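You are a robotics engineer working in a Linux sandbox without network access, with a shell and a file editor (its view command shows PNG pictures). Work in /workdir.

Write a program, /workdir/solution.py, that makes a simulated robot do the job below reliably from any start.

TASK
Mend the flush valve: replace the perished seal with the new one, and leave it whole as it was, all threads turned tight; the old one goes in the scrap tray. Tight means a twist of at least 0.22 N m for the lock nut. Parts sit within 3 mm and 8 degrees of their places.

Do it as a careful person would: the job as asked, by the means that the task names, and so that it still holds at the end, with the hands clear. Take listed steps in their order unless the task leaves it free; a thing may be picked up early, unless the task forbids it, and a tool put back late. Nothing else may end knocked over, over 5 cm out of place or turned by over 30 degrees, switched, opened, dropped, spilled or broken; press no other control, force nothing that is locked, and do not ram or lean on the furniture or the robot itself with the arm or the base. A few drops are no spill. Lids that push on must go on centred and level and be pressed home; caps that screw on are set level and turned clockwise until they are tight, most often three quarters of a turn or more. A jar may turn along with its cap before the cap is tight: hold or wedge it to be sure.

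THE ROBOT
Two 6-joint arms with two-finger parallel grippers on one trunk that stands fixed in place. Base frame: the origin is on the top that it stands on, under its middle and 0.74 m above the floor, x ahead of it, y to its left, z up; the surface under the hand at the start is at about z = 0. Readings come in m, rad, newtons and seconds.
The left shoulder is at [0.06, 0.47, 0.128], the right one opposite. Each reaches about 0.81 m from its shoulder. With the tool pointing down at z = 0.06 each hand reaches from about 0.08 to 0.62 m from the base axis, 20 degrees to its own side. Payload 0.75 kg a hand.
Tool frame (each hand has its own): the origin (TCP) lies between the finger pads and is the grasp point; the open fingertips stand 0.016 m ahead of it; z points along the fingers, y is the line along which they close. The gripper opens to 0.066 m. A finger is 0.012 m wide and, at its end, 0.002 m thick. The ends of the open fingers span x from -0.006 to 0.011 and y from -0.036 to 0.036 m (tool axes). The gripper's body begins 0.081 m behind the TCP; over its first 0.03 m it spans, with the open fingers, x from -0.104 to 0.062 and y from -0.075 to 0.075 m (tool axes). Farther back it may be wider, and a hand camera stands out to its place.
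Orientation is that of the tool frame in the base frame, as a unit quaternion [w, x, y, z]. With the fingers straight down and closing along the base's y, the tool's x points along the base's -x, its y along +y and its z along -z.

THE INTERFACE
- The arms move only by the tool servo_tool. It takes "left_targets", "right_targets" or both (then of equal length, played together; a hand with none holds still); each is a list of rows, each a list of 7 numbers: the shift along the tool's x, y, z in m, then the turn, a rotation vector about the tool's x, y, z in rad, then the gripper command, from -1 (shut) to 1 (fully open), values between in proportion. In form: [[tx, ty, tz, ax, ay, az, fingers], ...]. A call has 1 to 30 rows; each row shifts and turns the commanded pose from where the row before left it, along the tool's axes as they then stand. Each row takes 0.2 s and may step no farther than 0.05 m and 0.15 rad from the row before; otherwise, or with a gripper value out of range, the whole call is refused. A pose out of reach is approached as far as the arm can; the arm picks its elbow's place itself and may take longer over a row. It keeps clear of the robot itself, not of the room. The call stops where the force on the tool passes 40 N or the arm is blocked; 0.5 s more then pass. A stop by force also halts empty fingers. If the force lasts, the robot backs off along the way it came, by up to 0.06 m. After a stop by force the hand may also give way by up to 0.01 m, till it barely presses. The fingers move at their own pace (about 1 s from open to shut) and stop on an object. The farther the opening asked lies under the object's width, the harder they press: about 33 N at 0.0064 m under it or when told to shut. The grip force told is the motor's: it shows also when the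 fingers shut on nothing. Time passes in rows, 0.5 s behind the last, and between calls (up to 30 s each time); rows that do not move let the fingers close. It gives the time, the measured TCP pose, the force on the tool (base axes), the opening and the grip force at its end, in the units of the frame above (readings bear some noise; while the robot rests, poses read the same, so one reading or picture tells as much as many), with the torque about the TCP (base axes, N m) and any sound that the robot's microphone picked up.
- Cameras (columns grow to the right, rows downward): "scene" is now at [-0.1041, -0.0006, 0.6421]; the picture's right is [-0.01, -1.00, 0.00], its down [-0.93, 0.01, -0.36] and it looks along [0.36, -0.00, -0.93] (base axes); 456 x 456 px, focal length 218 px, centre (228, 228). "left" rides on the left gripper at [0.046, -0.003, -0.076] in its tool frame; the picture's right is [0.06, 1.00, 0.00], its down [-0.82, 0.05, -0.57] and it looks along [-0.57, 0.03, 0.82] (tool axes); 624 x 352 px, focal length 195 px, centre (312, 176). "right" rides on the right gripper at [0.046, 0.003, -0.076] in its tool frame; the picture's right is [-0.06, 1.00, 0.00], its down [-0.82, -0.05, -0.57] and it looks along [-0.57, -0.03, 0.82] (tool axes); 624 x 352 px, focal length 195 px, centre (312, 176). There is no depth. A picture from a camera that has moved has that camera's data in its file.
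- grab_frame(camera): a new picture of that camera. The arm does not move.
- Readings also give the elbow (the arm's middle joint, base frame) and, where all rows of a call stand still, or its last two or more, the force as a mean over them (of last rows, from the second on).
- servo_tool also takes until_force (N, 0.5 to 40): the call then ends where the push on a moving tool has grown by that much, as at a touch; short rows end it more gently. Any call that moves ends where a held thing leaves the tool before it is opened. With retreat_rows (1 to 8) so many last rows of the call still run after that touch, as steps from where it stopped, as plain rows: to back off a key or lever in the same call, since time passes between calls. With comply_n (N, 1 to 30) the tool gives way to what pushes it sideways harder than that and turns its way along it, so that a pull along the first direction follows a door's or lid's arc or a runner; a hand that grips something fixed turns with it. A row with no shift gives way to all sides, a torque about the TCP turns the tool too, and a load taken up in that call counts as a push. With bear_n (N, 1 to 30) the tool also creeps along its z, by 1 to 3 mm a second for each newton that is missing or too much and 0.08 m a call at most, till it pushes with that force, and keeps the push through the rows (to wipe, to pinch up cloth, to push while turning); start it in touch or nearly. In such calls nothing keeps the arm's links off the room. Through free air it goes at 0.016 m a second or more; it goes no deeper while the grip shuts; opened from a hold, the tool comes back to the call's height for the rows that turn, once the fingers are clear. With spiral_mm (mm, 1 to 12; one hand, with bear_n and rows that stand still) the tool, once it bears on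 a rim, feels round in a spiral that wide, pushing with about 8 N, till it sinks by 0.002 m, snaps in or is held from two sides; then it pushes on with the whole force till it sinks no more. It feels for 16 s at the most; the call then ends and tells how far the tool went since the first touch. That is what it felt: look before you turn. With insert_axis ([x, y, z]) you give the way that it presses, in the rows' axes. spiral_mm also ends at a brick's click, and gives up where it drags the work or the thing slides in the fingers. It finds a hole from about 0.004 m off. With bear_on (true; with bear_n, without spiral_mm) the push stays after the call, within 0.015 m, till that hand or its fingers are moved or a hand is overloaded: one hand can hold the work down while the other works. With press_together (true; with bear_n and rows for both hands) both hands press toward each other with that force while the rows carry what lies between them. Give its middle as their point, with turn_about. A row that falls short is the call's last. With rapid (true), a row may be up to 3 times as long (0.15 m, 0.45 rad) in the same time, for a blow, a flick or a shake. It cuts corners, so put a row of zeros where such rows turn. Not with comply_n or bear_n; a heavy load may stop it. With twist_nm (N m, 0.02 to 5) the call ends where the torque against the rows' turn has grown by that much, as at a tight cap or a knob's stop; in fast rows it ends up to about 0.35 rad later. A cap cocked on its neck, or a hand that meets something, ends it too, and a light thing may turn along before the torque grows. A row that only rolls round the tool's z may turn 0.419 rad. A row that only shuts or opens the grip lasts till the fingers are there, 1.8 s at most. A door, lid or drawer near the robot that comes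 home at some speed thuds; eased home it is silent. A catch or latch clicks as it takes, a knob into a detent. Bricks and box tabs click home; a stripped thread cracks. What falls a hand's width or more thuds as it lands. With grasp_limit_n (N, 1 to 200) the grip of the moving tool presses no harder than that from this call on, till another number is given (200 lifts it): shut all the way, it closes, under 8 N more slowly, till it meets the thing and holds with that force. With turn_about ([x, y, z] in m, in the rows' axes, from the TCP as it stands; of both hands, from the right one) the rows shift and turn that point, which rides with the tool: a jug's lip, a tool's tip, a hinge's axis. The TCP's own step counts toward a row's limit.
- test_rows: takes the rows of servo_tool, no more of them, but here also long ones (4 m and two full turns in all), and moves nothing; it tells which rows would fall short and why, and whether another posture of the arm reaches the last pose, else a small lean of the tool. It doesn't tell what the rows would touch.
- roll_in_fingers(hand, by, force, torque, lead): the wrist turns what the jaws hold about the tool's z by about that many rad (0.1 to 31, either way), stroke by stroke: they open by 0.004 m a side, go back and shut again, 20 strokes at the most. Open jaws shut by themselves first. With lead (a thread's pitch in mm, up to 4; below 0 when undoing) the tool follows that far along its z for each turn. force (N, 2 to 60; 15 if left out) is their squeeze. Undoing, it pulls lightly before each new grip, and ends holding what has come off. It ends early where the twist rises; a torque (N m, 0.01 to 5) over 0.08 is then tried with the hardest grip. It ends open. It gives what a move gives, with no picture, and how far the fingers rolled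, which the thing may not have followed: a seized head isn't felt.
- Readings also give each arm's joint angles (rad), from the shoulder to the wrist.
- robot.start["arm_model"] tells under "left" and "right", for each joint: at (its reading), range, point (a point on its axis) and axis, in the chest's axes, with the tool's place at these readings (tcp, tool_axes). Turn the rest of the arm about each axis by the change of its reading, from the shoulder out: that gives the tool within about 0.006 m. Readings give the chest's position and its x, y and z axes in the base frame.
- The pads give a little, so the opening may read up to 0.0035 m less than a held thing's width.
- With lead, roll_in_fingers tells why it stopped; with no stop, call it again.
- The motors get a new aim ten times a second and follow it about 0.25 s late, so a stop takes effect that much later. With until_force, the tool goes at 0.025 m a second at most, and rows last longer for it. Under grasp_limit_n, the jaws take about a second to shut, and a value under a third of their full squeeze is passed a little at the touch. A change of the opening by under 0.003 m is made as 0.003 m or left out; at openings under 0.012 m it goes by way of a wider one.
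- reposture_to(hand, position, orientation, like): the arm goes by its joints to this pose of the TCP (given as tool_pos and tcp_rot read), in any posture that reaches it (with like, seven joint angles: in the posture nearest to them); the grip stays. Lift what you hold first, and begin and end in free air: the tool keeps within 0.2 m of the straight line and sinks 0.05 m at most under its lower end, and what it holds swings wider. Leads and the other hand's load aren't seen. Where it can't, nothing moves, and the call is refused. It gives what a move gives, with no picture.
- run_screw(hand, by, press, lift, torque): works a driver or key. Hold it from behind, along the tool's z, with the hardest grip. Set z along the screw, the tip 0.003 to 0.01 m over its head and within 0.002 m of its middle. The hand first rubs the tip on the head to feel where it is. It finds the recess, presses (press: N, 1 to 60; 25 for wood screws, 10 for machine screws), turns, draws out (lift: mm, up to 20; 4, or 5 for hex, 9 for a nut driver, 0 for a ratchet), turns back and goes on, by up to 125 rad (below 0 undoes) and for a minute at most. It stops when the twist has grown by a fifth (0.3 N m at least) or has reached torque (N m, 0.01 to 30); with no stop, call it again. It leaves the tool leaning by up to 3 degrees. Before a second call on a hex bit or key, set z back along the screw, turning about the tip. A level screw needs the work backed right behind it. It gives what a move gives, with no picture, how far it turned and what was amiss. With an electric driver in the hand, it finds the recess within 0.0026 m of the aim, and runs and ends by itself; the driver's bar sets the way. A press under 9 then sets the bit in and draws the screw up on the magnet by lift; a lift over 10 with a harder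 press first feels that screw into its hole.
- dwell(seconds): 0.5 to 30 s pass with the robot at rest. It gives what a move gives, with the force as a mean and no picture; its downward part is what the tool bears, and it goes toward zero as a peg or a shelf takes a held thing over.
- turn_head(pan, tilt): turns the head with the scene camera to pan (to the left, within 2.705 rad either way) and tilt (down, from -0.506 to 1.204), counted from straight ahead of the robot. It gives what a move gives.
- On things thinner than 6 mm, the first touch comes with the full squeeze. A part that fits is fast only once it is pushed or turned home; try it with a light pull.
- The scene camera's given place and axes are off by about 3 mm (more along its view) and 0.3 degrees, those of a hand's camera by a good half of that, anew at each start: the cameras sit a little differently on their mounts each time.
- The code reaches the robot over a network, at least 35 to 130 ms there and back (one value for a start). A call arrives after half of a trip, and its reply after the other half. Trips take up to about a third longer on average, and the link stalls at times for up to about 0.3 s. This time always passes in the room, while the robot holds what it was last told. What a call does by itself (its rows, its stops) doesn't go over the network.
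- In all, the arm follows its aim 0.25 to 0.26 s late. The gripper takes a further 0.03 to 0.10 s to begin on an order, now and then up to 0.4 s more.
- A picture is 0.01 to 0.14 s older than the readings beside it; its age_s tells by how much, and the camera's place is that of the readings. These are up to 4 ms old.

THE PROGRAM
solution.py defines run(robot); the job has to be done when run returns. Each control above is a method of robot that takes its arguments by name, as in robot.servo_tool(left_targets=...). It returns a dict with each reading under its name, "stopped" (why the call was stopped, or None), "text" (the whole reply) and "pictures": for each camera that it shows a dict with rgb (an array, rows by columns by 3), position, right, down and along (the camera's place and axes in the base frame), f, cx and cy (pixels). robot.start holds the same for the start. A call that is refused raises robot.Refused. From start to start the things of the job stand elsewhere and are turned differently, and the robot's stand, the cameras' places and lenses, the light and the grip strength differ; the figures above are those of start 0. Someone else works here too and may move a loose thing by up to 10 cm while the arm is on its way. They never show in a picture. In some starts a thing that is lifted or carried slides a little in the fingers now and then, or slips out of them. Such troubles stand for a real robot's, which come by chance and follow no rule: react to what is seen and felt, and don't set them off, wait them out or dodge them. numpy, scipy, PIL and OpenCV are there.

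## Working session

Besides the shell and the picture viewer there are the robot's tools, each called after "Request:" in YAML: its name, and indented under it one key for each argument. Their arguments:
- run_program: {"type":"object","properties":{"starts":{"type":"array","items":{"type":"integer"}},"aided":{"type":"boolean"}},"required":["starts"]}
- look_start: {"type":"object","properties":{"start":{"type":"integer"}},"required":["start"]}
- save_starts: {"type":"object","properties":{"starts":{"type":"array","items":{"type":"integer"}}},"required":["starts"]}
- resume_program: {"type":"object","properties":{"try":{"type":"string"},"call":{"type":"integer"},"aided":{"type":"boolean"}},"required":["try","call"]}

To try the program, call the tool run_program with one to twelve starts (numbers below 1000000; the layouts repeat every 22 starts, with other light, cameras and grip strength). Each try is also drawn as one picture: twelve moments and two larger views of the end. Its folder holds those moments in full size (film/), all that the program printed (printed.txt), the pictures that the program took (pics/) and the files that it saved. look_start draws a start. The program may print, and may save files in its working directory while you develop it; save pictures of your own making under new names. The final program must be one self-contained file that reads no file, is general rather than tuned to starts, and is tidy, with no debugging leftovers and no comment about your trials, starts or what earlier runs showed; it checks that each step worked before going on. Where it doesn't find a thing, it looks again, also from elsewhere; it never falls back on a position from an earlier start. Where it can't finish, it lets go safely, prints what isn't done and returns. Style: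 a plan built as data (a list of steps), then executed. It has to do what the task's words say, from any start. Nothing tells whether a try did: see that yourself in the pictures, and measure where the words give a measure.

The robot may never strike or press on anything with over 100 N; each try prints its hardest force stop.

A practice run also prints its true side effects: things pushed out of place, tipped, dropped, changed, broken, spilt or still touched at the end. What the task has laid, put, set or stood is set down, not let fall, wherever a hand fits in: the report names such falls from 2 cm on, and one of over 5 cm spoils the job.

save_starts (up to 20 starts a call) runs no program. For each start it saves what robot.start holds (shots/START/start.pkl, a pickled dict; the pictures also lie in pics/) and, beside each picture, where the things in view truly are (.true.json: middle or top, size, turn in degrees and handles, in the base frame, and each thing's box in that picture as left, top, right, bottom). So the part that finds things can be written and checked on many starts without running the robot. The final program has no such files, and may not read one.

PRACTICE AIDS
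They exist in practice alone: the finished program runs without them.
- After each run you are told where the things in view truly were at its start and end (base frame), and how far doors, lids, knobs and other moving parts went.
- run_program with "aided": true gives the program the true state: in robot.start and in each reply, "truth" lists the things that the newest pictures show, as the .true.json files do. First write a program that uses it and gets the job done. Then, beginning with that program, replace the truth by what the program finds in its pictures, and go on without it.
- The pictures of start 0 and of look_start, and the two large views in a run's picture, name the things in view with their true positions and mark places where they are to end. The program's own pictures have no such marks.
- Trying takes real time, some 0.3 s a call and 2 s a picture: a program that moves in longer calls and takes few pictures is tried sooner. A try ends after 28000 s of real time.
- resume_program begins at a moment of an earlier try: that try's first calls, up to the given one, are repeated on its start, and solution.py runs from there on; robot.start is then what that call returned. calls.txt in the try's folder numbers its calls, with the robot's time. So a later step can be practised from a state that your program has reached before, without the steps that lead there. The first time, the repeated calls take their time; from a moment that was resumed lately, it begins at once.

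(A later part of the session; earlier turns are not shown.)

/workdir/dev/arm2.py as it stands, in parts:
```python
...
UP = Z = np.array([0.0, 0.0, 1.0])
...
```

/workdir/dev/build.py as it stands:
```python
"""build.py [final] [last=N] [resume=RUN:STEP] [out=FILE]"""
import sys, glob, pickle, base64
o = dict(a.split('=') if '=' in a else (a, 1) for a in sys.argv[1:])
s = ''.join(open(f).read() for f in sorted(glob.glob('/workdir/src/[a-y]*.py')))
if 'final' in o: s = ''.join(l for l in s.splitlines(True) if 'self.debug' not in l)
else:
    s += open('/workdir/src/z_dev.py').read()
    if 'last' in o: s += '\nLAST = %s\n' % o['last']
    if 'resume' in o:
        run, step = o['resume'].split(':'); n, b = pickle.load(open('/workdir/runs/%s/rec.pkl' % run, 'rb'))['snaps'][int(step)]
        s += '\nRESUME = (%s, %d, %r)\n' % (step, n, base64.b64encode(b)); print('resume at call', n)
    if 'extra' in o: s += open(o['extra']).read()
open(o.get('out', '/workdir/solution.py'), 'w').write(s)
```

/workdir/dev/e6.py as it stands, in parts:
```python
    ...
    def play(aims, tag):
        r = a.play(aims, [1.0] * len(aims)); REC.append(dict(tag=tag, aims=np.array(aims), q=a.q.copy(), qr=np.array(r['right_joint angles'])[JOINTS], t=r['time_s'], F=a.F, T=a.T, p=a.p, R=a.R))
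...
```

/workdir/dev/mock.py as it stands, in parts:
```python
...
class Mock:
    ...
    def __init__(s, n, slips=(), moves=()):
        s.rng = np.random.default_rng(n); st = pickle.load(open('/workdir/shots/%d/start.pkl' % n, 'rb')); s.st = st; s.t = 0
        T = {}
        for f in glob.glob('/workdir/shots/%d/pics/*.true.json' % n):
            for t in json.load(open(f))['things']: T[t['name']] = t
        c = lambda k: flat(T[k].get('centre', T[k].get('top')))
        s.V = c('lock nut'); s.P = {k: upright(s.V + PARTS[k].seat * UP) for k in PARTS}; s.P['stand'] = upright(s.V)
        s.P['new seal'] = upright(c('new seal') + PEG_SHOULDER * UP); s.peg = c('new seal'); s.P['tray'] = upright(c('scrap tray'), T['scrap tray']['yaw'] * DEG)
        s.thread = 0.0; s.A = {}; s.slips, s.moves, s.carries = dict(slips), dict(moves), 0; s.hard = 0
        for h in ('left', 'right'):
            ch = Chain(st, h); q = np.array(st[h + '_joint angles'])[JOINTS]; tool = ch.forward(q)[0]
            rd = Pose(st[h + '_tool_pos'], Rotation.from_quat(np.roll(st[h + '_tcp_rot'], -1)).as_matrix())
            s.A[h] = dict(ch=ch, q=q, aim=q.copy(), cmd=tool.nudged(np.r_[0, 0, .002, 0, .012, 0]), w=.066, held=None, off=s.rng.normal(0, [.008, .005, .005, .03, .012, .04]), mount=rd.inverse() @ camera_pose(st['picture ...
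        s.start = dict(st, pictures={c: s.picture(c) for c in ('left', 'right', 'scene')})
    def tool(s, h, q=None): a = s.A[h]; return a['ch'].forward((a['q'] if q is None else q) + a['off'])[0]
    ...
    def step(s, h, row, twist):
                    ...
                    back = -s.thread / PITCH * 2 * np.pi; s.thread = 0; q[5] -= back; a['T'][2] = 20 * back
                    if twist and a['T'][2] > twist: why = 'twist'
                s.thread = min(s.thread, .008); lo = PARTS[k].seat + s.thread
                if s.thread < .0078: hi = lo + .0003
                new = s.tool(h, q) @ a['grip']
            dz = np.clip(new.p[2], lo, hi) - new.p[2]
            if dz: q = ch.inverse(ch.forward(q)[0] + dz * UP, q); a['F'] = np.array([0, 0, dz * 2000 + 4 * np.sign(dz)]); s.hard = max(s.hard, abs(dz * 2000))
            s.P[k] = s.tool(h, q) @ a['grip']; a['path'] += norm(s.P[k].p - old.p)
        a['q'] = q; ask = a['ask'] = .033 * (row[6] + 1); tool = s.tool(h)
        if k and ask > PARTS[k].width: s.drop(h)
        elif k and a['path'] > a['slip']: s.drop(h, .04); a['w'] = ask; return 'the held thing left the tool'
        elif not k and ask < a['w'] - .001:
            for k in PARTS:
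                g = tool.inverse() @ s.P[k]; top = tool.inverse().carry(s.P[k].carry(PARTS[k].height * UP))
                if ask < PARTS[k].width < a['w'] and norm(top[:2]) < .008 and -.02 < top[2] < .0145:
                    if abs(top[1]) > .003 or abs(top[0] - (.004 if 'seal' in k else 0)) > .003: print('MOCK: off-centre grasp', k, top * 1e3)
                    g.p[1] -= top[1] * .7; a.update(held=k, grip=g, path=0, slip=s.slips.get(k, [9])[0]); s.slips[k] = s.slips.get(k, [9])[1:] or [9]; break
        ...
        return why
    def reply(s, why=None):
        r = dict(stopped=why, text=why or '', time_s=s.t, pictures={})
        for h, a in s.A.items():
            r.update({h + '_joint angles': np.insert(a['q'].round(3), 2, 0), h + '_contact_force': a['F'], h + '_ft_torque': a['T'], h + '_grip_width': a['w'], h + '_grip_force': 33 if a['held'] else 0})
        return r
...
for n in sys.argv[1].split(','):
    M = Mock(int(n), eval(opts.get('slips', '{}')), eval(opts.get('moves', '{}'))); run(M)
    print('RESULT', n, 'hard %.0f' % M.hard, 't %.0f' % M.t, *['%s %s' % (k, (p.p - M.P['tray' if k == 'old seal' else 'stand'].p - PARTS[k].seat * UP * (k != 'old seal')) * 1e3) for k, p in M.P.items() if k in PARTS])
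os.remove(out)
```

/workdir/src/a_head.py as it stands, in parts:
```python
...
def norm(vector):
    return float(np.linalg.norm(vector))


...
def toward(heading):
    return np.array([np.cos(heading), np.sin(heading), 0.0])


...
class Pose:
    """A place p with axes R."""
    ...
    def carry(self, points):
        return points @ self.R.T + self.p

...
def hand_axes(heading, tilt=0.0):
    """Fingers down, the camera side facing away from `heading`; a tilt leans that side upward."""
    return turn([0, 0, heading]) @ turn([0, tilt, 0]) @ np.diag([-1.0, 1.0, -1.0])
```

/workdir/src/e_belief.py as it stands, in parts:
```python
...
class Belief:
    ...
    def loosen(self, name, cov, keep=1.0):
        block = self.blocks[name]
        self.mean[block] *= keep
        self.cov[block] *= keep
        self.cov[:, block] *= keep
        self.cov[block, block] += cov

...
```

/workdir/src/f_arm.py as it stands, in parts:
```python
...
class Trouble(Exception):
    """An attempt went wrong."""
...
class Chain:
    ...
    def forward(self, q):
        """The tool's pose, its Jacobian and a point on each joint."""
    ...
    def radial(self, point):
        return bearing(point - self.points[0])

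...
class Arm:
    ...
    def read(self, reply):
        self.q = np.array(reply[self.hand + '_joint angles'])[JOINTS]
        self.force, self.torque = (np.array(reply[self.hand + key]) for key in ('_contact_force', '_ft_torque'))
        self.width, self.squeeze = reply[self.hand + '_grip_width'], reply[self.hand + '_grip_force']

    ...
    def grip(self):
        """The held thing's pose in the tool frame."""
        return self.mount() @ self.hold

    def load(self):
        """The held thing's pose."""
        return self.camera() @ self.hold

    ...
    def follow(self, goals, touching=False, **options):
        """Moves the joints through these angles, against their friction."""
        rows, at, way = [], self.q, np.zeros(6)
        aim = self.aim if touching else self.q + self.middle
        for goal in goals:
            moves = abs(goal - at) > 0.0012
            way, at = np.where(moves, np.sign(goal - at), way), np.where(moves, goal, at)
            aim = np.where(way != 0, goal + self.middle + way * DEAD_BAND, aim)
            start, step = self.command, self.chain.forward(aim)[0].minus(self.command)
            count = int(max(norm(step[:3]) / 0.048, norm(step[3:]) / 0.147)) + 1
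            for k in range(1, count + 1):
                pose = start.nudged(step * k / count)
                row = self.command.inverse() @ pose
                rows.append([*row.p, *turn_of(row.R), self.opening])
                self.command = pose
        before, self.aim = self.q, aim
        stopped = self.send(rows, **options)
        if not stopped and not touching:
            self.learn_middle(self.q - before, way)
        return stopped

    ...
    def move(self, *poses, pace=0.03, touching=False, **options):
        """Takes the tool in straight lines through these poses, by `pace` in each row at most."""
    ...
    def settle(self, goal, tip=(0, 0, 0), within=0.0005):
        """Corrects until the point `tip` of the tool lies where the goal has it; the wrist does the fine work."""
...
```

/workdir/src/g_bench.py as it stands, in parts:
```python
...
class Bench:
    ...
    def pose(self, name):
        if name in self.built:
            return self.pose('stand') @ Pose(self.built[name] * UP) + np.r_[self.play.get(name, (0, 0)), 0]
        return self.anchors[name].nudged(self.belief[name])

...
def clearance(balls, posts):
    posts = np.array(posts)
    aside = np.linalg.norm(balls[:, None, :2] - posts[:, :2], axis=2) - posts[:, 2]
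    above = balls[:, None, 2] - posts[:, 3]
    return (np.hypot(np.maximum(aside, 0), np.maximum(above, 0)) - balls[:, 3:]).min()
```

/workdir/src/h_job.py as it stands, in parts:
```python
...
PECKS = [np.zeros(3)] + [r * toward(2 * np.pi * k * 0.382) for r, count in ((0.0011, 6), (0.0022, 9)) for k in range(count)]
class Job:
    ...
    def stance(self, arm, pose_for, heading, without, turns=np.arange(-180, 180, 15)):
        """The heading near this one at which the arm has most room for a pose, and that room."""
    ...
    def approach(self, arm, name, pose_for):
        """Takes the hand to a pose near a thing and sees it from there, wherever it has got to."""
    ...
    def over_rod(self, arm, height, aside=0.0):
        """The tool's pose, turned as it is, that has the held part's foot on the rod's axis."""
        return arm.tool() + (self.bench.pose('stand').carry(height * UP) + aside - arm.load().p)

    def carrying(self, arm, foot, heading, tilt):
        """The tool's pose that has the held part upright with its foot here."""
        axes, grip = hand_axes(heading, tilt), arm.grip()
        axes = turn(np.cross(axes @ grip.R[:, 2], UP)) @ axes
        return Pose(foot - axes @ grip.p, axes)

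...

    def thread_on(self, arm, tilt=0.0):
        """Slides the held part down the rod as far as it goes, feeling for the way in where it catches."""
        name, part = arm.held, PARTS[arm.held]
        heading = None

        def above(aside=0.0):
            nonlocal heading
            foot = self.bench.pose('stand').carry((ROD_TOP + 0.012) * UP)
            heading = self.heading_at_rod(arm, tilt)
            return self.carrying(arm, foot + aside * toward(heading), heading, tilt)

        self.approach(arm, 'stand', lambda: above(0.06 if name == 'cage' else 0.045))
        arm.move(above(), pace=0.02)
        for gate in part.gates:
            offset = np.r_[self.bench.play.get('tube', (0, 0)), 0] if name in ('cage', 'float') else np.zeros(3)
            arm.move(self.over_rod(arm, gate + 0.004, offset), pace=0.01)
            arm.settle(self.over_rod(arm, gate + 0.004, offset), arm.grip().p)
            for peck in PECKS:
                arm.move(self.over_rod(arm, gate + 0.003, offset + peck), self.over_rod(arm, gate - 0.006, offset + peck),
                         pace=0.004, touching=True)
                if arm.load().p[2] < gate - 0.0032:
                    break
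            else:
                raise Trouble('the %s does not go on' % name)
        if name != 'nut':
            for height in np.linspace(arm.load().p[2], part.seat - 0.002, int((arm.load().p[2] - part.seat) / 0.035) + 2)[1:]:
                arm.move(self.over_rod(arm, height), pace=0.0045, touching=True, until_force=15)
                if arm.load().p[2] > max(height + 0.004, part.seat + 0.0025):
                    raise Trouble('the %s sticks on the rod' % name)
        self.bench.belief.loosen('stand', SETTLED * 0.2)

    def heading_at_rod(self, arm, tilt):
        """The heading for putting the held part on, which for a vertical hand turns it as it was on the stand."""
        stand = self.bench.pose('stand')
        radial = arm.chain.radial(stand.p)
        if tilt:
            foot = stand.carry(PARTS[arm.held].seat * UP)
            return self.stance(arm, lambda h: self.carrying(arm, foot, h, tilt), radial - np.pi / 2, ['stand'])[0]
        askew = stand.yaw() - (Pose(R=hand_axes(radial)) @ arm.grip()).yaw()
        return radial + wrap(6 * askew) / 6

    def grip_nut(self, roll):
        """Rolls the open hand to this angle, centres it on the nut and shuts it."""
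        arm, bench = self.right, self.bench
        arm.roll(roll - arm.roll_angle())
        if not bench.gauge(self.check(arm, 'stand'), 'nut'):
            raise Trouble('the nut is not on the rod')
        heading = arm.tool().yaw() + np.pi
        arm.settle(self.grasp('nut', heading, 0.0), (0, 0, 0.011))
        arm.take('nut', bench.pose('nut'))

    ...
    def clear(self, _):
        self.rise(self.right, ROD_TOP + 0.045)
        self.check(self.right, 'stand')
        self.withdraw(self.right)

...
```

View /workdir/start0/pics/000_scene.png

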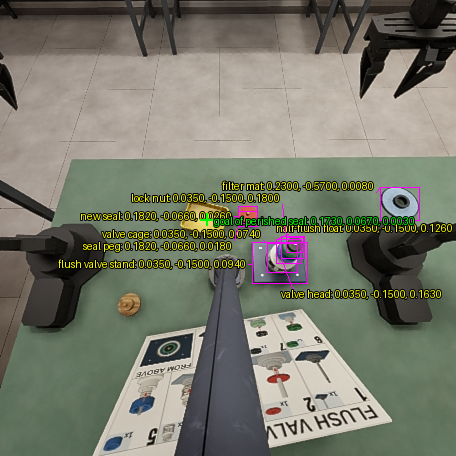

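```bash
cd /workdir; python3 - <<'E'
import re
s=open('src/f_arm.py').read()
s=s.replace("""        rows, at, way = [], self.q, np.zeros(6)
        aim = self.aim if touching else self.q + self.middle
""","""        rows, at, way, aim = [], self.q, np.zeros(6), self.q + self.middle
""")
open('src/f_arm.py','w').write(s)
E
time python3 dev/mock.py 0 > /tmp/m0.txt; grep -n "STEP\|TROUBLE\|RESULT\|MOCK" /tmp/m0.txt | cut -c1-150; sed -n '/STEP 5/,/STEP 6/p;/STEP 11/,/STEP 12/p' /tmp/m0.txt | cut -c1-200
```

```text
3:[0 0s] STEP 0 survey table real 0 offsets [ 0.  0. 10.  0.  0.  0.] flex [ 0.  0. -2.  0.  8.  0.] mount [0. 0. 0. 0. 0. 0.]
7:[2 0s] STEP 1 unscrew nut real 1 offsets [ 0.  0. 10.  0.  0.  0.] flex [ 0.  0. -2.  0.  8.  0.] mount [0. 0. 0. 0. 0. 0.]
59:[56 76s] STEP 2 take_off nut real 2 offsets [  4.5   0.2   8.1 -36.5  -7.3   0.7] flex [ 0.   0.1 -2.   0.1  8.9 -0. ] mount [ 0.1 -0.2  0.  -1.5  
69:[66 88s] STEP 3 take_off head real 2 offsets [  5.1   0.3   6.8 -36.6  -6.8   0.1] flex [ 0.   0.2 -1.9  0.1  8.9 -0. ] mount [ 0.1 -0.2 -0.1 -1.5 
86:[83 106s] STEP 4 take_off float real 3 offsets [  5.5  -0.    5.9 -36.5  -7.2   1. ] flex [ 0.   0.3 -1.6  0.1  8.9 -0. ] mount [ 0.1 -0.2 -0.2 -1.
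103:[100 125s] STEP 5 take_off cage real 3 offsets [  5.6   0.2   5.5 -36.8  -7.8  -4.8] flex [ 0.   0.5 -1.7  0.1  8.9 -0. ] mount [ 0.1 -0.2 -0.3 -1
120:[116 147s] STEP 6 take_off tube real 4 offsets [  6.    0.3   3.9 -36.8  -7.2  -3.9] flex [ 0.   0.4 -1.2  0.1  8.9 -0. ] mount [ 0.1 -0.2 -0.3 -1
137:[134 169s] STEP 7 pass_over old seal real 5 offsets [  6.1  -0.    4.1 -37.1  -7.5  -5.7] flex [ 0.   0.4 -1.1  0.2  8.9 -0. ] mount [ 0.1 -0.2 -0
168:[160 195s] STEP 8 scrap old seal real 5 offsets [  6.    0.8   3.2 -37.3  -6.6   7.1] flex [ 0.   0.2 -1.   0.6  6.8 -0. ] mount [ 0.1 -0.2 -0.4 -
188:[179 224s] STEP 9 fit new seal real 6 offsets [  8.1   1.1   2.8 -37.4  -6.6   7.1] flex [ 0.   0.2 -1.   0.2  6.9 -0. ] mount [ 0.1 -0.2 -0.3 -1.
213:[200 253s] STEP 10 fit tube real 6 offsets [  8.    1.3   2.5 -37.3  -6.2   6. ] flex [ 0.   0.1 -1.  -0.1  6.  -0. ] mount [ 0.1 -0.2 -0.3 -1.5  
238:[223 284s] STEP 11 fit cage real 7 offsets [  8.1   1.9   2.1 -37.2  -6.5   5.7] flex [ 0.   0.1 -1.  -0.1  5.3 -0. ] mount [ 0.1 -0.2 -0.4 -1.4  
264:[245 313s] STEP 12 fit float real 8 offsets [  8.2   1.8   1.7 -37.2  -6.8   5.7] flex [ 0.   0.2 -0.9 -0.1  4.9 -0. ] mount [ 0.1 -0.2 -0.4 -1.4 
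288:[266 338s] STEP 13 fit head real 8 offsets [  8.2   1.8   1.2 -37.3  -6.9   5.8] flex [ 0.   0.2 -0.7 -0.2  4.7 -0. ] mount [ 0.1 -0.2 -0.5 -1.4  
310:[286 360s] STEP 14 fit nut real 9 offsets [  8.3   1.8   1.  -37.4  -7.    6.1] flex [ 0.   0.2 -0.6 -0.3  4.7 -0. ] mount [ 0.1 -0.2 -0.5 -1.4  2
327:[301 377s] STEP 15 screw_on nut real 9 offsets [  8.3   1.9   0.6 -37.4  -7.    6. ] flex [ 0.   0.2 -0.6 -0.3  4.7 -0. ] mount [ 0.1 -0.2 -0.5 -1
376:[355 461s] STEP 16 tighten nut real 10 offsets [  8.4   1.4   0.6 -37.5  -7.2   6.2] flex [ 0.   0.2 -0.5 -0.4  4.7 -0. ] mount [ 0.1 -0.3 -0.5 -1
387:[366 468s] STEP 17 clear hands real 10 offsets [  8.4   1.3   0.5 -37.6  -7.2   6.3] flex [ 0.   0.2 -0.5 -0.4  4.8 -0. ] mount [ 0.1 -0.3 -0.5 -1
392:RESULT 0 hard 13 t 474 old seal [-0.7  0.3  3. ] new seal [0. 0. 0.] tube [0. 0. 0.] cage [0. 0. 0.] float [0. 0. 0.] head [0. 0. 0.] nut [0. 0. 0
[100 125s] STEP 5 take_off cage real 3 offsets [  5.6   0.2   5.5 -36.8  -7.8  -4.8] flex [ 0.   0.5 -1.7  0.1  8.9 -0. ] mount [ 0.1 -0.2 -0.3 -1.5  2.2  0.3]
[101 130s]   move [  36.3 -150.2  230. ] miss [0.4 5.8 0.9] F [ 0.  0. -3.] 
[102 130s]   sight stand True ov0.90 sh0.82 su0 n581 moved [-0.   0.   0.3] [  36.2 -150.3    0.2] y0 t0.1 T(35 -150 0 y0 t0)
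[103 131s]   move [  36.3 -150.2  142.2] miss [-1.7 -1.3 -0.2] F [ 0.  0. -3.] 
[104 131s]   sight stand True ov0.90 sh0.79 su1 n503 moved [ 0.1 -0.2 -0.5] [  36.3 -150.5    0.2] y0 t0.0 T(35 -150 0 y0 t0)
[105 132s]   move [  36.3 -150.5  117.2] miss [-0.3 -0.8 -0.8] F [ 0.  0. -3.] 
[106 132s]   sight stand True ov0.91 sh0.77 su1 n420 moved [-0.1 -0.1 -0.1] [  36.2 -150.7    0.2] y0 t0.0 T(35 -150 0 y0 t0)
[106 132s]   settle 0 calls [-0.2 -0.7 -0.7] -> [-0.2 -0.7 -0.7] lean [-1.1  1.5 -2.8]
[107 133s]   take cage w 0.046 gf 33 F [ 0.  0. -3.] T [0. 0. 0.]
[108 134s]   move [  36.  -151.4  136.6] miss [0.  0.5 0.5] F [ 0.  0. -3.] foot 54.8
[109 138s]   move [  36.1 -151.6  282.4] miss [-0.2  1.8  0.4] F [ 0.  0. -3.] foot 200.5
[110 143s]   move [ 329.4 -328.3  102.3] miss [-4.5 -2.3 -3.1] F [ 0.  0. -3.] foot 16.9
[111 143s]   load cage ov1.00 sh0.79 su0 n146 grip [-0.9  0.1 82.4] [ 0.2 -0. ] [ 325.  -330.8   16.8] y-36 t0.5 T(325 -330 17 y-36 t0)
[112 144s]   move [ 329.5 -328.4   86.4] miss [-1.2 -1.1 -0.9] F [ 0.  0. -3.] foot 3.1
[113 145s]   move* [ 329.5 -328.4   80.9] miss [0.4 0.8 1.4] F [0.  0.  4.9] foot -0.1
[115 147s]   move [ 329.8 -327.8  117.2] miss [0.6 0.3 1. ] F [ 0.  0. -3.] 
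[116 147s]   sight cage True ov0.91 sh0.77 su0 n184 moved [-0.4 -0.6  0.1] [ 330.4 -327.4    0. ] y-36 t0.1 T(331 -326 0 y-36 t0)
[116 147s] STEP 6 take_off tube real 4 offsets [  6.    0.3   3.9 -36.8  -7.2  -3.9] flex [ 0.   0.4 -1.2  0.1  8.9 -0. ] mount [ 0.1 -0.2 -0.3 -1.6  2.1  0.3]
[223 284s] STEP 11 fit cage real 7 offsets [  8.1   1.9   2.1 -37.2  -6.5   5.7] flex [ 0.   0.1 -1.  -0.1  5.3 -0. ] mount [ 0.1 -0.2 -0.4 -1.4  2.6  0.3]
[224 288s]   move [ 330.3 -326.8  128. ] miss [-3.2 -1.1 -2.7] F [ 0.  0. -3.] 
[225 288s]   sight cage True ov0.90 sh0.76 su0 n185 moved [ 0.2 -0.1  0.3] [ 330.4 -326.9    0.1] y-36 t0.1 T(331 -326 0 y-36 t0)
[226 289s]   move [ 330.4 -326.9  108.1] miss [-1.1  0.2 -0.3] F [ 0.  0. -3.] 
[227 289s]   sight cage True ov0.92 sh0.77 su1 n183 moved [-0.3  0.1 -0. ] [ 330.3 -326.8    0.1] y-36 t0.1 T(331 -326 0 y-36 t0)
[228 290s]   move [ 330.3 -326.8   83.1] miss [-1.6 -0.9 -1.1] F [ 0.  0. -3.] 
[229 290s]   sight cage True ov0.96 sh0.76 su1 n178 moved [ 0.1 -0.1 -0.2] [ 330.3 -326.9    0. ] y-36 t0.1 T(331 -326 0 y-36 t0)
[230 291s]   move [ 330.3 -326.9   83. ] miss [0.4 0.4 0.9] F [ 0.  0. -3.] 
[230 291s]   settle 1 calls [-1.7 -0.7 -0.9] -> [0.4 0.4 0.9] lean [ 2.4 -2.6 -0.6]
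[231 291s]   take cage w 0.046 gf 33 F [ 0.  0. -3.] T [0. 0. 0.]
[232 293s]   move [ 330.6 -326.5  113.3] miss [0.2 0.1 1.1] F [ 0.  0. -3.] foot 31.2
[233 298s]   move [   1.9 -100.1  283.5] miss [-0.2  4.6  3.5] F [ 0.  0. -3.] foot 203.7
[234 298s]   load cage ov0.99 sh0.87 su0 n149 grip [ 0.7 -0.  83.4] [-0.1  0. ] [  1.3 -94.9 203.6] y60 t0.9 T(1 -94 204 y59 t0)
[234 298s]   sight stand True ov0.85 sh0.72 su0 n345 moved [ 0.2 -0.2  0.2] [  35.6 -150.5    0.3] y-0 t0.0 T(35 -150 0 y0 t0)
[235 299s]   move [  35.2 -150.1  283.7] miss [ 1.1 -0.6 -0.4] F [ 0.  0. -3.] foot 199.8
[236 302s]   move [  35.2 -149.6  201.7] miss [-1.1 -1.4  0.5] F [ 0.  0. -3.] foot 118.8
[237 302s]   move [  35.2 -149.7  201.7] miss [ 0.1 -0.3 -0.7] F [ 0.  0. -3.] foot 117.5
[237 302s]   settle 1 calls [-1.1 -1.2  0.5] -> [ 0.1 -0.3 -0.7] lean [-1.  -0.1 -0. ]
[238 304s]   move* [  35.2 -149.7  191.7] miss [ 0.1 -0.5 -1.6] F [ 0.  0. -3.] foot 106.6
[239 306s]   move* [  35.2 -149.5  165.4] miss [0.  0.5 1.2] F [ 0.  0. -3.] foot 83.2
[240 307s]   move* [  35.2 -149.8  140.6] miss [ 0.2 -1.   0. ] F [ 0.  0. -3.] foot 57.2
[241 309s]   move* [  35.2 -149.8  115.7] miss [ 0.2 -1.9  1.7] F [0.  0.  6.9] foot 34.0
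[243 311s]   move [  35.4 -151.3  137.4] miss [-0.2 -0.3  0.4] F [ 0.  0. -3.] 
[244 311s]   sight stand True ov0.90 sh0.78 su0 n499 moved [-0.3  0.2 -0.1] [  35.4 -150.4    0.2] y-0 t0.0 T(35 -150 0 y0 t0)
[244 311s]   gauge cage True ov0.74 sh0.61 su0 n180 z 34.0 -> 34.4 T(35 -150 34 y59 t0)
[245 313s]   move [  35.4 -151.7  233. ] miss [-0.1  1.1 -0.9] F [ 0.  0. -3.] 
[245 313s] STEP 12 fit float real 8 offsets [  8.2   1.8   1.7 -37.2  -6.8   5.7] flex [ 0.   0.2 -0.9 -0.1  4.9 -0. ] mount [ 0.1 -0.2 -0.4 -1.4  2.7  0.3]
real	0m10.583s
user	0m18.265s
sys	0m0.196s
```

```bash
cd /workdir; python3 - <<'E'
s=open('src/h_job.py').read()
a=s.index("    def thread_on("); b=s.index("    def grip_nut(")
s=s[:a]+'''    def thread_on(self, arm, tilt=0.0):
        """Slides the held part down the rod as far as it goes, feeling for the way in where it catches."""
        name, part = arm.held, PARTS[arm.held]

        def above(heading, aside):
            foot = self.bench.pose('stand').carry((ROD_TOP + 0.012) * UP)
            return self.carrying(arm, foot + aside * toward(heading), heading, tilt)

        heading = self.heading_at_rod(arm, tilt, lambda h: above(h, 0.06))
        self.approach(arm, 'stand', lambda: above(heading, 0.06 if name == 'cage' else 0.045))
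        arm.move(above(heading, 0.0), pace=0.02)
        offset = np.r_[self.bench.play.get('tube', (0, 0)), 0] if name in ('cage', 'float') else np.zeros(3)
        for gate in part.gates:
            arm.move(self.over_rod(arm, gate + 0.004, offset), pace=0.01)
            arm.settle(self.over_rod(arm, gate + 0.004, offset), arm.grip().p)
            self.peck(arm, gate, offset)
        while name != 'nut' and arm.load().p[2] > part.seat + 0.0025:
            height = max(arm.load().p[2] - 0.035, part.seat - 0.002)
            arm.move(self.over_rod(arm, height, offset), pace=0.0045, touching=True, until_force=15)
            if arm.load().p[2] > max(height + 0.004, part.seat + 0.0025):
                self.peck(arm, arm.load().p[2], offset)
        self.bench.belief.loosen('stand', SETTLED * 0.2)

    def peck(self, arm, gate, offset):
        """Dips the held part at one spot after another till its foot gets below this height."""
        for spot in PECKS:
            arm.move(self.over_rod(arm, gate + 0.003, offset + spot), self.over_rod(arm, gate - 0.006, offset + spot),
                     pace=0.004, touching=True)
            if arm.load().p[2] < gate - 0.0032:
                return
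        raise Trouble('the %s does not go down the rod' % arm.held)

    def heading_at_rod(self, arm, tilt, pose_for):
        """The heading for putting the held part on, which for a vertical hand turns it as it was on the stand."""
        stand = self.bench.pose('stand')
        if tilt:
            foot = stand.carry(PARTS[arm.held].seat * UP)
            across = arm.chain.radial(stand.p) - np.pi / 2
            return self.stance(arm, lambda h: self.carrying(arm, foot, h, tilt), across, ['stand'])[0]
        restoring = stand.yaw() - (Pose(R=hand_axes(0.0)) @ arm.grip()).yaw()
        return self.stance(arm, pose_for, restoring, ['stand'], np.arange(-180, 180, 60))[0]

'''+s[b:]
open('src/h_job.py','w').write(s)
s=open('dev/mock.py').read()
s=s.replace("""        a['q'] = q; ask =""","""        s.watch(h, q); a['q'] = q; ask =""")
s=s.replace("""    def reply(s, why=None):""","""    def watch(s, h, q):
        a = s.A[h]; tool, _, pts = a['ch'].forward(q + a['off']); body = np.c_[tool.carry(HAND_BALLS[:, :3] * MM), HAND_BALLS[:, 3] * MM]
        balls = np.vstack([np.c_[np.linspace(pts[2], pts[4], 7), np.full(7, .036)], body])
        posts = {'mast': [(0, 0, .025, 1)], 'table': [TABLE], 'things': [(*p.p[:2], r, p.p[2] + hi) for k, p in s.P.items() if k != a['held'] for r, _, hi in SHAPES[k].drums]}
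        for k, v in posts.items():
            c = clearance(balls, v)
            if c < s.near.get(k, (9,))[0]: s.near[k] = (c, max(SNAPS))
    def reply(s, why=None):""")
s=s.replace("s.hard = 0","s.hard = 0; s.near = {}")
s=s.replace("    M = Mock(int(n),","    SNAPS.clear(); M = Mock(int(n),")
s=s.replace("'t %.0f' % M.t, *[","'t %.0f' % M.t, *['%s %.0f@%d' % (k, c * 1e3, i) for k, (c, i) in M.near.items()], 'cage yaw %.0f' % (M.P['cage'].yaw() / DEG), *[")
s=s.replace("for k, p in M.P.items() if k in PARTS])","for k, p in M.P.items() if k in PARTS and norm(p.p - M.P['stand'].p - PARTS[k].seat * UP) > .002])")
open('dev/mock.py','w').write(s)
E
export OMP_NUM_THREADS=1 OPENBLAS_NUM_THREADS=1
(python3 dev/mock.py 0,1,2,3,4,5,6,7,8,9,10 > /tmp/ma.txt & python3 dev/mock.py 11,12,13,14,15,16,17,18,19,20,21 > /tmp/mb.txt; wait); cat /tmp/ma.txt /tmp/mb.txt | grep "TROUBLE\|RESULT\|MOCK\|Error" | cut -c1-220
```

```text
RESULT 0 hard 15 t 480 mast 20@1 table 21@7 things 10@5 cage yaw -60 old seal [-0.7  0.3  3. ]
RESULT 1 hard 9 t 475 mast 19@1 table 21@7 things 11@11 cage yaw -60 old seal [-0.6  1.1  3. ]
RESULT 2 hard 10 t 487 mast 20@1 table 19@7 things 11@11 cage yaw -59 old seal [-0.1 -1.9  3. ]
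[209 264s] TROUBLE the new seal is not home
RESULT 3 hard 10 t 264 mast 38@1 table 24@7 things 11@9 cage yaw -54 old seal [-0.9 -0.2  3. ] new seal [-2.8 -2.9  0. ] tube [ 264.2 -235.4  -60.8] cage [ 277.  -135.2  -34. ] float [ 172.  -222.5 -114. ] head [ 180.7 -
RESULT 4 hard 10 t 475 mast 20@1 table 20@7 things 10@5 cage yaw -62 old seal [-0.7  0.6  3. ]
RESULT 5 hard 10 t 484 mast 21@15 table 20@7 things 10@11 cage yaw -59 old seal [-0.4 -1.1  3. ]
[253 328s] TROUBLE the cage does not go down the rod
RESULT 6 hard 14 t 328 mast 21@1 table 18@7 things 11@9 cage yaw -57 old seal [-1.  0.  3.] cage [ 1.4 -1.2 80. ] float [ 204.8 -220.9 -114. ] head [ 218.9 -133.4 -153. ] nut [ 143.5 -141.1 -173. ]
RESULT 7 hard 11 t 484 mast 20@1 table 20@7 things 12@11 cage yaw -61 old seal [-0.5  0.3  3. ]
RESULT 8 hard 13 t 487 mast 20@1 table 22@7 things 10@5 cage yaw -59 old seal [-0.1  1.2  3. ]
RESULT 9 hard 10 t 475 mast 20@1 table 22@7 things 11@11 cage yaw -62 old seal [-0.7 -0.4  3. ]
[148 178s] TROUBLE there is no room for the old seal
RESULT 10 hard 9 t 178 mast 68@1 table 73@7 things 11@5 cage yaw -61 old seal [  86.4 -297.3  199.7] new seal [124. 169. -32.] tube [ 210.4 -220.4  -60.8] cage [ 118.5 -266.4  -34. ] float [ 186.5 -132.8 -114. ] head [ 1
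RESULT 11 hard 11 t 484 mast 20@1 table 22@7 things 11@5 cage yaw -59 old seal [-1.2 -0.6  3. ]
KeyError: 'stand'
RESULT 12 hard 0 t 0 cage yaw 0 new seal [ 70. 211. -32.]
RESULT 13 hard 12 t 473 mast 67@2 table 20@7 things 11@9 cage yaw 0 old seal [-2.  -0.1  3. ]
RESULT 14 hard 11 t 482 mast 20@1 table 22@7 things 11@11 cage yaw -59 old seal [-0.8  0.6  3. ]
KeyError: 'stand'
RESULT 15 hard 0 t 0 cage yaw 0 new seal [142.  76. -32.]
RESULT 16 hard 12 t 485 mast 20@17 table 20@7 things 10@11 cage yaw -59 old seal [-0.3 -0.1  3. ]
RESULT 17 hard 11 t 470 mast 67@1 table 21@7 things 10@9 cage yaw -1 old seal [-0.5 -0.6  3. ]
[226 285s] TROUBLE the tube is not home
RESULT 18 hard 9 t 285 mast 20@1 table 22@7 things 11@5 cage yaw -39 old seal [-0.3  0.2  3. ] tube [-1.3 -4.1  0. ] cage [ 291.2 -194.7  -34. ] float [ 193.9 -215.6 -114. ] head [ 218.9 -131.2 -153. ] nut [ 143.2 -141.1
RESULT 19 hard 10 t 469 mast 68@1 table 22@7 things 10@5 cage yaw 1 old seal [-0.1 -1.1  3. ]
KeyError: 'stand'
RESULT 20 hard 0 t 0 cage yaw 0 new seal [-25. 229. -32.]
[276 347s] TROUBLE the float does not go down the rod
RESULT 21 hard 13 t 347 mast 67@1 table 21@7 things 12@5 cage yaw 0 old seal [-1.4 -0.8  3. ] float [ 2.4 -0.7 47. ] head [  90.9 -178.5 -153. ] nut [-148.5 -134.8 -173. ]Traceback (most recent call last):
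  File "/tmp/mock_sol_3423.py", line 1394, in run
    try: _run(REC)
         ~~~~^^^^^
  File "/tmp/mock_sol_3423.py", line 1310, in run
    action(job, name)
    ~~~~~~^^^^^^^^^^^
  File "/tmp/mock_sol_3423.py", line 1379, in g
    try: return action(job, name)
                ~~~~~~^^^^^^^^^^^
  File "/tmp/mock_sol_3423.py", line 1166, in survey
    self.seek(name)
    ~~~~~~~~~^^^^^^
  File "/tmp/mock_sol_3423.py", line 963, in seek
    self.withdraw(arm)
    ~~~~~~~~~~~~~^^^^^
  File "/tmp/mock_sol_3423.py", line 930, in withdraw
    self.travel(arm, Pose(place, hand_axes(arm.chain.radial(place))))
    ~~~~~~~~~~~^^^^^^^^^^^^^^^^^^^^^^^^^^^^^^^^^^^^^^^^^^^^^^^^^^^^^^
  File "/tmp/mock_sol_3423.py", line 907, in travel
    posts = self.bench.posts() + [TABLE]
            ~~~~~~~~~~~~~~~~^^
  File "/tmp/mock_sol_3423.py", line 861, in posts
    x, y, z = self.pose(name).p
              ~~~~~~~~~^^^^^^
  File "/tmp/mock_sol_3423.py", line 789, in pose
    return self.pose('stand') @ Pose(self.built[name] * UP) + np.r_[self.play.get(name, (0, 0)), 0]
           ~~~~~~~~~^^^^^^^^^
  File "/tmp/mock_sol_3423.py", line 790, in pose
    return self.anchors[name].nudged(self.belief[name])
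           ~~~~~~~~~~~~^^^^^^
KeyError: 'stand'
Traceback (most recent call last):
  File "/tmp/mock_sol_3423.py", line 1394, in run
    try: _run(REC)
         ~~~~^^^^^
  File "/tmp/mock_sol_3423.py", line 1310, in run
    action(job, name)
    ~~~~~~^^^^^^^^^^^
  File "/tmp/mock_sol_3423.py", line 1379, in g
    try: return action(job, name)
                ~~~~~~^^^^^^^^^^^
  File "/tmp/mock_sol_3423.py", line 1166, in survey
    self.seek(name)
    ~~~~~~~~~^^^^^^
  File "/tmp/mock_sol_3423.py", line 971, in seek
    self.travel(arm, Pose((x, y, 0.26), hand_axes(arm.chain.radial(np.array([x, y, 0])), 0.3)))
    ~~~~~~~~~~~^^^^^^^^^^^^^^^^^^^^^^^^^^^^^^^^^^^^^^^^^^^^^^^^^^^^^^^^^^^^^^^^^^^^^^^^^^^^^^^^
  File "/tmp/mock_sol_3423.py", line 907, in travel
    posts = self.bench.posts() + [TABLE]
            ~~~~~~~~~~~~~~~~^^
  File "/tmp/mock_sol_3423.py", line 861, in posts
    x, y, z = self.pose(name).p
              ~~~~~~~~~^^^^^^
  File "/tmp/mock_sol_3423.py", line 789, in pose
    return self.pose('stand') @ Pose(self.built[name] * UP) + np.r_[self.play.get(name, (0, 0)), 0]
           ~~~~~~~~~^^^^^^^^^
  File "/tmp/mock_sol_3423.py", line 790, in pose
    return self.anchors[name].nudged(self.belief[name])
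           ~~~~~~~~~~~~^^^^^^
KeyError: 'stand'
Traceback (most recent call last):
  File "/tmp/mock_sol_3423.py", line 1394, in run
    try: _run(REC)
         ~~~~^^^^^
  File "/tmp/mock_sol_3423.py", line 1310, in run
    action(job, name)
    ~~~~~~^^^^^^^^^^^
  File "/tmp/mock_sol_3423.py", line 1379, in g
    try: return action(job, name)
                ~~~~~~^^^^^^^^^^^
  File "/tmp/mock_sol_3423.py", line 1166, in survey
    self.seek(name)
    ~~~~~~~~~^^^^^^
  File "/tmp/mock_sol_3423.py", line 963, in seek
    self.withdraw(arm)
    ~~~~~~~~~~~~~^^^^^
  File "/tmp/mock_sol_3423.py", line 930, in withdraw
    self.travel(arm, Pose(place, hand_axes(arm.chain.radial(place))))
    ~~~~~~~~~~~^^^^^^^^^^^^^^^^^^^^^^^^^^^^^^^^^^^^^^^^^^^^^^^^^^^^^^
  File "/tmp/mock_sol_3423.py", line 907, in travel
    posts = self.bench.posts() + [TABLE]
            ~~~~~~~~~~~~~~~~^^
  File "/tmp/mock_sol_3423.py", line 861, in posts
    x, y, z = self.pose(name).p
              ~~~~~~~~~^^^^^^
  File "/tmp/mock_sol_3423.py", line 789, in pose
    return self.pose('stand') @ Pose(self.built[name] * UP) + np.r_[self.play.get(name, (0, 0)), 0]
           ~~~~~~~~~^^^^^^^^^
  File "/tmp/mock_sol_3423.py", line 790, in pose
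    return self.anchors[name].nudged(self.belief[name])
           ~~~~~~~~~~~~^^^^^^
KeyError: 'stand'
```

```bash
cd /workdir; cat /tmp/ma.txt /tmp/mb.txt > /tmp/m.txt; for n in 3 6 18 21; do grep -B24 "RESULT $n " /tmp/m.txt | cut -c1-190; echo; done; grep -B60 "RESULT 10 " /tmp/m.txt | grep "search\|STEP\|sight [a-r,t-z]" | cut -c1-200
```

```text
[192 244s]   move [184.2  63.5  55.5] miss [-0.2 -0.3 -0.5] F [ 0.  0. -3.] 
[193 244s]   sight new seal True ov1.00 sh1.00 su1 n105 moved [-0.1 -0.1 -0.3] [176.7  65.   24.3] y-0 t0.0 T(179 66 24 y0 t0)
[194 245s]   move [184.1  63.4  30.5] miss [0.2 0.3 1. ] F [ 0.  0. -3.] 
[195 245s]   sight new seal True ov1.00 sh1.00 su0 n104 moved [ 0.   0.1 -0.2] [176.7  65.1  24.3] y-0 t0.0 T(179 66 24 y0 t0)
[195 245s]   settle 0 calls [0.2 0.1 1.3] -> [0.2 0.1 1.3] lean [ 4.5 -4.1 -1.1]
[196 246s]   take new seal w 0.056 gf 33 F [ 0.  0. -3.] T [0. 0. 0.]
[197 247s]   move [184.3  63.5  60.7] miss [-0.1  0.   0.5] F [ 0.  0. -3.] foot 54.8
[198 250s]   move [ 136.  -155.4  206.2] miss [ 2.6 -0.2  0.8] F [ 0.  0. -3.] foot 200.5
[199 250s]   load new seal ov1.00 sh1.00 su0 n88 grip [ 1.4 -0.  10. ] [38.2  0.3] [ 130.8 -155.1  200.4] y8 t0.2 T(133 -154 201 y8 t0)
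[199 250s]   sight stand True ov1.00 sh0.90 su0 n53 moved [-0.1  0.2  0. ] [  83.3 -152.3   -0.2] y0 t0.3 T(85 -150 0 y0 t0)
[200 252s]   move [  91.1 -152.   206.3] miss [-0.7  0.7  1. ] F [ 0.  0. -3.] foot 200.8
[201 252s]   move [  91.1 -152.   198.3] miss [0.1 0.3 0.3] F [ 0.  0. -3.] foot 192.1
[201 252s]   settle 0 calls [0.1 0.4 0.3] -> [0.1 0.4 0.3] lean [0. 0. 0.]
[202 254s]   move* [  91.1 -152.1  188.3] miss [-0.7 -0.8 -0.5] F [ 0.  0. -3.] foot 181.3
[203 256s]   move* [  91.1 -152.3  152.5] miss [-0.9 -1.6  0.3] F [ 0.  0. -3.] foot 146.3
[204 258s]   move* [  91.1 -152.4  117.6] miss [-0.5 -1.7 -0.1] F [ 0.  0. -3.] foot 110.9
[205 260s]   move* [  91.  -152.5   82.2] miss [-0.3 -1.9  1.1] F [ 0.  0. -3.] foot 76.7
[206 262s]   move* [  91.  -152.6   60.6] miss [-2.5 -2.9  1.8] F [0.  0.  5.4] foot 55.9
[208 264s]   move [  87.9 -155.4   82.4] miss [-0.4 -1.6  0.4] F [ 0.  0. -3.] 
[209 264s]   sight stand True ov0.82 sh0.75 su0 n395 moved [-0.2  0.3  0.1] [  83.2 -152.1   -0.2] y0 t0.3 T(85 -150 0 y0 t0)
[209 264s]   gauge new seal False ov0.34 sh0.33 su24 n102 z 55.9 -> 55.9 T(82 -153 56 y8 t0)
[209 264s] TROUBLE the new seal is not home
Not done: fit new seal - the new seal is not home
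[209 264s] END real 8
RESULT 3 hard 10 t 264 mast 38@1 table 24@7 things 11@9 cage yaw -54 old seal [-0.9 -0.2  3. ] new seal [-2.8 -2.9  0. ] tube [ 264.2 -235.4  -60.8] cage [ 277.  -135.2  -34. ] float [ 172. 

[234 299s]   load cage ov1.00 sh0.89 su1 n146 grip [-0.3  0.4 82.7] [-0.1 -0.1] [  94.2 -142.   202.8] y-60 t0.7 T(94 -141 203 y-59 t0)
[234 299s]   sight stand True ov0.88 sh0.84 su0 n426 moved [0.  0.1 0.1] [  35.1 -151.3    0.2] y-0 t0.1 T(35 -150 0 y0 t0)
[235 300s]   move [  34.7 -151.3  282.9] miss [0.7 0.7 2.2] F [ 0.  0. -3.] foot 202.4
[236 303s]   move [  34.8 -152.2  200.9] miss [-0.7 -1.   0. ] F [ 0.  0. -3.] foot 118.3
[237 303s]   settle 1 calls [-0.8 -0.9  0. ] -> [-0.3  0.   0. ] lean [ 3.1 -1.7  0.2]
[238 305s]   move* [  34.7 -152.6  190.9] miss [-0.2 -0.9  5.8] F [ 0.   0.  17.9] foot 114.1
[239 306s]   move* [  35.7 -152.2  190.9] miss [-0.1 -1.   5.7] F [ 0.   0.  16.9] foot 114.0
[240 308s]   move* [  33.7 -151.1  190.9] miss [-0.2 -1.2  5.6] F [ 0.   0.  17.7] foot 113.9
[241 309s]   move* [  34.5 -152.6  190.9] miss [-0.6 -1.5  5.7] F [ 0.   0.  15.9] foot 113.9
[242 311s]   move* [  35.1 -150.4  190.9] miss [ 0.7 -1.2  5.5] F [ 0.   0.  16.2] foot 113.7
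[243 312s]   move* [  33.1 -151.1  190.9] miss [-0.5 -1.   5.8] F [ 0.   0.  16.5] foot 114.0
[244 314s]   move* [  35.1 -151.4  190.9] miss [ 0.6 -1.4  5.5] F [ 0.   0.  16.7] foot 113.7
[245 316s]   move* [  36.3 -150.4  190.9] miss [-0.  -1.4  5.6] F [ 0.  0. 18.] foot 113.9
[246 317s]   move* [  32.4 -148.4  190.9] miss [-0.2 -2.2  5.7] F [ 0.   0.  15.1] foot 114.0
[247 319s]   move* [  34.1 -151.7  190.9] miss [ 0.2 -0.4  5.6] F [ 0.   0.  14.9] foot 113.8
[248 320s]   move* [  35.2 -147.6  190.9] miss [ 1.  -2.4  5.6] F [ 0.  0. 17.] foot 113.9
[249 322s]   move* [  31.5 -149.2  190.9] miss [-0.2 -1.   5.9] F [ 0.   0.  17.2] foot 114.1
[250 323s]   move* [  35.2 -149.7  190.9] miss [ 0.6 -1.6  5.6] F [ 0.   0.  17.6] foot 113.9
[251 325s]   move* [  32.8 -145.8  190.9] miss [-0.7 -1.7  5.8] F [ 0.   0.  15.3] foot 114.0
[252 326s]   move* [  32.2 -149.6  190.9] miss [ 0.2 -0.7  5.8] F [ 0.   0.  15.9] foot 114.0
[253 328s]   move* [  35.3 -146.7  190.8] miss [-0.1 -1.8  5.9] F [ 0.   0.  15.3] foot 114.1
[253 328s] TROUBLE the cage does not go down the rod
Not done: fit cage - the cage does not go down the rod
[253 328s] END real 8
RESULT 6 hard 14 t 328 mast 21@1 table 18@7 things 11@9 cage yaw -57 old seal [-1.  0.  3.] cage [ 1.4 -1.2 80. ] float [ 204.8 -220.9 -114. ] head [ 218.9 -133.4 -153. ] nut [ 143.5 -141.1 

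[208 263s]   move [ 285.2 -435.8  113.9] miss [-0.4  0.5  0.2] F [ 0.  0. -3.] 
[209 263s]   sight tube True ov1.00 sh0.65 su1 n160 moved [ 0.2 -0.  -0. ] [ 285.3 -435.8   -0.1] y-55 t0.0 T(286 -436 0 y-55 t0)
[210 264s]   move [ 285.3 -435.8   88.9] miss [-0.2 -0.4  0.4] F [ 0.  0. -3.] 
[211 264s]   sight tube True ov1.00 sh0.65 su0 n160 moved [ 0.1 -0.1 -0. ] [ 285.3 -435.8   -0.1] y-55 t0.1 T(286 -436 0 y-55 t0)
[211 264s]   settle 0 calls [-0.3 -0.3  0.4] -> [-0.3 -0.3  0.4] lean [ 0.1 -2.7 -1.7]
[212 265s]   take tube w 0.025 gf 33 F [ 0.  0. -3.] T [0. 0. 0.]
[213 266s]   move [ 283.6 -436.4  117.8] miss [-0.4 -0.1 -1. ] F [ 0.  0. -3.] foot 28.9
[214 271s]   move [  77.4 -147.7  288. ] miss [-0.2  4.1  2.1] F [ 0.  0. -3.] foot 202.2
[215 271s]   load tube ov1.00 sh0.75 su0 n127 grip [-1.7  0.  88.1] [0.1 0. ] [  77.6 -142.6  202. ] y-60 t0.9 T(77 -142 202 y-60 t0)
[215 271s]   sight stand True ov1.00 sh0.94 su1 n478 moved [ 0.6 -0.4 -0. ] [  34.9 -150.7    0.1] y0 t0.1 T(35 -150 0 y0 t0)
[216 272s]   move [  33.  -150.7  288. ] miss [1.2 0.  1.1] F [ 0.  0. -3.] foot 201.2
[217 273s]   move [  32.8 -151.   280. ] miss [-0.8  0.7  0.3] F [ 0.  0. -3.] foot 192.4
[218 274s]   settle 1 calls [-0.9  1.1  0.3] -> [-0.5 -0.1  0.3] lean [-3.9 -1.3 -0.2]
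[219 275s]   move* [  32.8 -151.1  270. ] miss [ 0.5 -0.7 -0.5] F [ 0.  0. -3.] foot 181.6
[220 277s]   move* [  32.8 -150.9  234.6] miss [-1.2 -1.4 -1.2] F [ 0.  0. -3.] foot 145.5
[221 280s]   move* [  32.9 -150.7  198.5] miss [-0.7 -0.9  0.1] F [ 0.  0. -3.] foot 110.6
[222 282s]   move* [  33.  -151.1  163.7] miss [-1.4 -3.  -0.9] F [ 0.  0. -3.] foot 74.8
[223 283s]   move* [  33.2 -150.7  146.8] miss [-1.  -4.1  1.6] F [ 0.   0.  11.4] foot 60.5
[225 285s]   move [  32.2 -154.3  168.5] miss [ 0.  -2.5 -0.5] F [ 0.  0. -3.] 
[226 285s]   sight stand True ov0.72 sh0.63 su0 n539 moved [0.  0.1 0. ] [  34.9 -150.6    0.1] y-0 t0.1 T(35 -150 0 y0 t0)
[226 285s]   gauge tube False ov0.32 sh0.27 su59 n155 z 60.5 -> 60.5 T(34 -154 61 y-59 t0)
[226 285s] TROUBLE the tube is not home
Not done: fit tube - the tube is not home
[226 285s] END real 8
RESULT 18 hard 9 t 285 mast 20@1 table 22@7 things 11@5 cage yaw -39 old seal [-0.3  0.2  3. ] tube [-1.3 -4.1  0. ] cage [ 291.2 -194.7  -34. ] float [ 193.9 -215.6 -114. ] head [ 218.9 -13

[258 319s]   load float ov1.00 sh0.94 su0 n105 grip [ 0.3  0.2 20.9] [-0.3 -0.3] [ 145.3 -103.   201. ] y0 t0.2 T(146 -103 201 y-1 t0)
[258 319s]   sight stand True ov0.87 sh0.79 su0 n372 moved [0.1 0.  0.1] [ 133.9 -150.2    0.2] y0 t0.0 T(135 -150 0 y0 t0)
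[259 320s]   move [ 134.  -150.   221.1] miss [0.1 0.1 0.5] F [ 0.  0. -3.] foot 200.7
[260 322s]   move [ 133.9 -150.1  186.1] miss [-0.  -0.3  0. ] F [ 0.  0. -3.] foot 165.2
[260 322s]   settle 0 calls [-0.  -0.2  0. ] -> [-0.  -0.2  0. ] lean [0. 0. 0.]
[261 323s]   move* [ 133.9 -150.1  176.1] miss [-0.2 -1.   5.9] F [ 0.   0.  14.6] foot 161.0
[262 324s]   move* [ 135.  -150.1  176.1] miss [ 1.2 -0.5  5.8] F [ 0.  0. 14.] foot 160.9
[263 326s]   move* [ 133.1 -149.3  176.1] miss [-1.1 -1.   5.5] F [ 0.  0. 15.] foot 160.7
[264 328s]   move* [ 134.1 -151.1  176.1] miss [ 0.4 -0.4  5.6] F [ 0.   0.  12.6] foot 160.8
[265 329s]   move* [ 134.6 -149.2  176.1] miss [ 0.2 -0.7  5.4] F [ 0.   0.  14.7] foot 160.6
[266 331s]   move* [ 132.9 -150.3  176.1] miss [-0.7 -0.7  5.9] F [ 0.  0. 14.] foot 161.1
[267 332s]   move* [ 134.9 -150.7  176.1] miss [ 0.  -1.1  5.6] F [ 0.  0. 14.] foot 160.8
[268 334s]   move* [ 136.1 -150.1  176.1] miss [ 0.6 -1.1  5.5] F [ 0.   0.  13.8] foot 160.7
[269 336s]   move* [ 132.3 -148.6  176.1] miss [-0.6 -1.   5.7] F [ 0.   0.  14.7] foot 160.9
[270 337s]   move* [ 134.1 -152.2  176.1] miss [ 0.5 -0.   5.6] F [ 0.   0.  16.4] foot 160.8
[271 339s]   move* [ 135.3 -148.3  176.1] miss [ 0.  -0.7  5.8] F [ 0.   0.  16.3] foot 161.0
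[272 340s]   move* [ 131.8 -150.3  176.1] miss [ 0.2 -0.2  5.7] F [ 0.   0.  15.1] foot 160.9
[273 342s]   move* [ 135.8 -151.1  176.1] miss [ 0.1 -1.1  5.7] F [ 0.   0.  15.5] foot 160.9
[274 344s]   move* [ 133.4 -147.8  176.1] miss [-0.4 -1.2  5.7] F [ 0.  0. 16.] foot 160.9
[275 345s]   move* [ 133.  -151.8  176.1] miss [-0.2 -1.2  5.7] F [ 0.  0. 17.] foot 160.9
[276 347s]   move* [ 136.1 -148.9  176.1] miss [ 0.3 -1.4  5.5] F [ 0.   0.  17.3] foot 160.7
[276 347s] TROUBLE the float does not go down the rod
Not done: fit float - the float does not go down the rod
[276 347s] END real 9
RESULT 21 hard 13 t 347 mast 67@1 table 21@7 things 12@5 cage yaw 0 old seal [-1.4 -0.8  3. ] float [ 2.4 -0.7 47. ] head [  90.9 -178.5 -153. ] nut [-148.5 -134.8 -173. ]

[112 141s]   sight cage True ov0.91 sh0.78 su1 n186 moved [-0.8 -0.2 -0.1] [ 252.9 -417.    -0. ] y-62 t0.1 T(253 -416 0 y-60 t0)
[112 141s] STEP 6 take_off tube real 4 offsets [  4.    1.5  10.2 -13.7  -9.9 -19.7] flex [ 0.   0.2 -1.2  0.1  7.3  0. ] mount [-0.1 -0.2 -0.3  1.1 -1.5  0.1]
[128 160s]   sight tube True ov1.00 sh0.66 su0 n160 moved [-0.5  0.6 -0.3] [ 345.1 -371.8   -0. ] y-59 t0.0 T(345 -370 0 y-57 t0)
[128 160s] STEP 7 pass_over old seal real 5 offsets [  3.6   1.4  10.  -13.9  -9.9 -20.6] flex [ 0.   0.2 -1.2  0.2  7.3  0. ] mount [-0.1 -0.2 -0.3  1.1 -1.5  0.1]
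```

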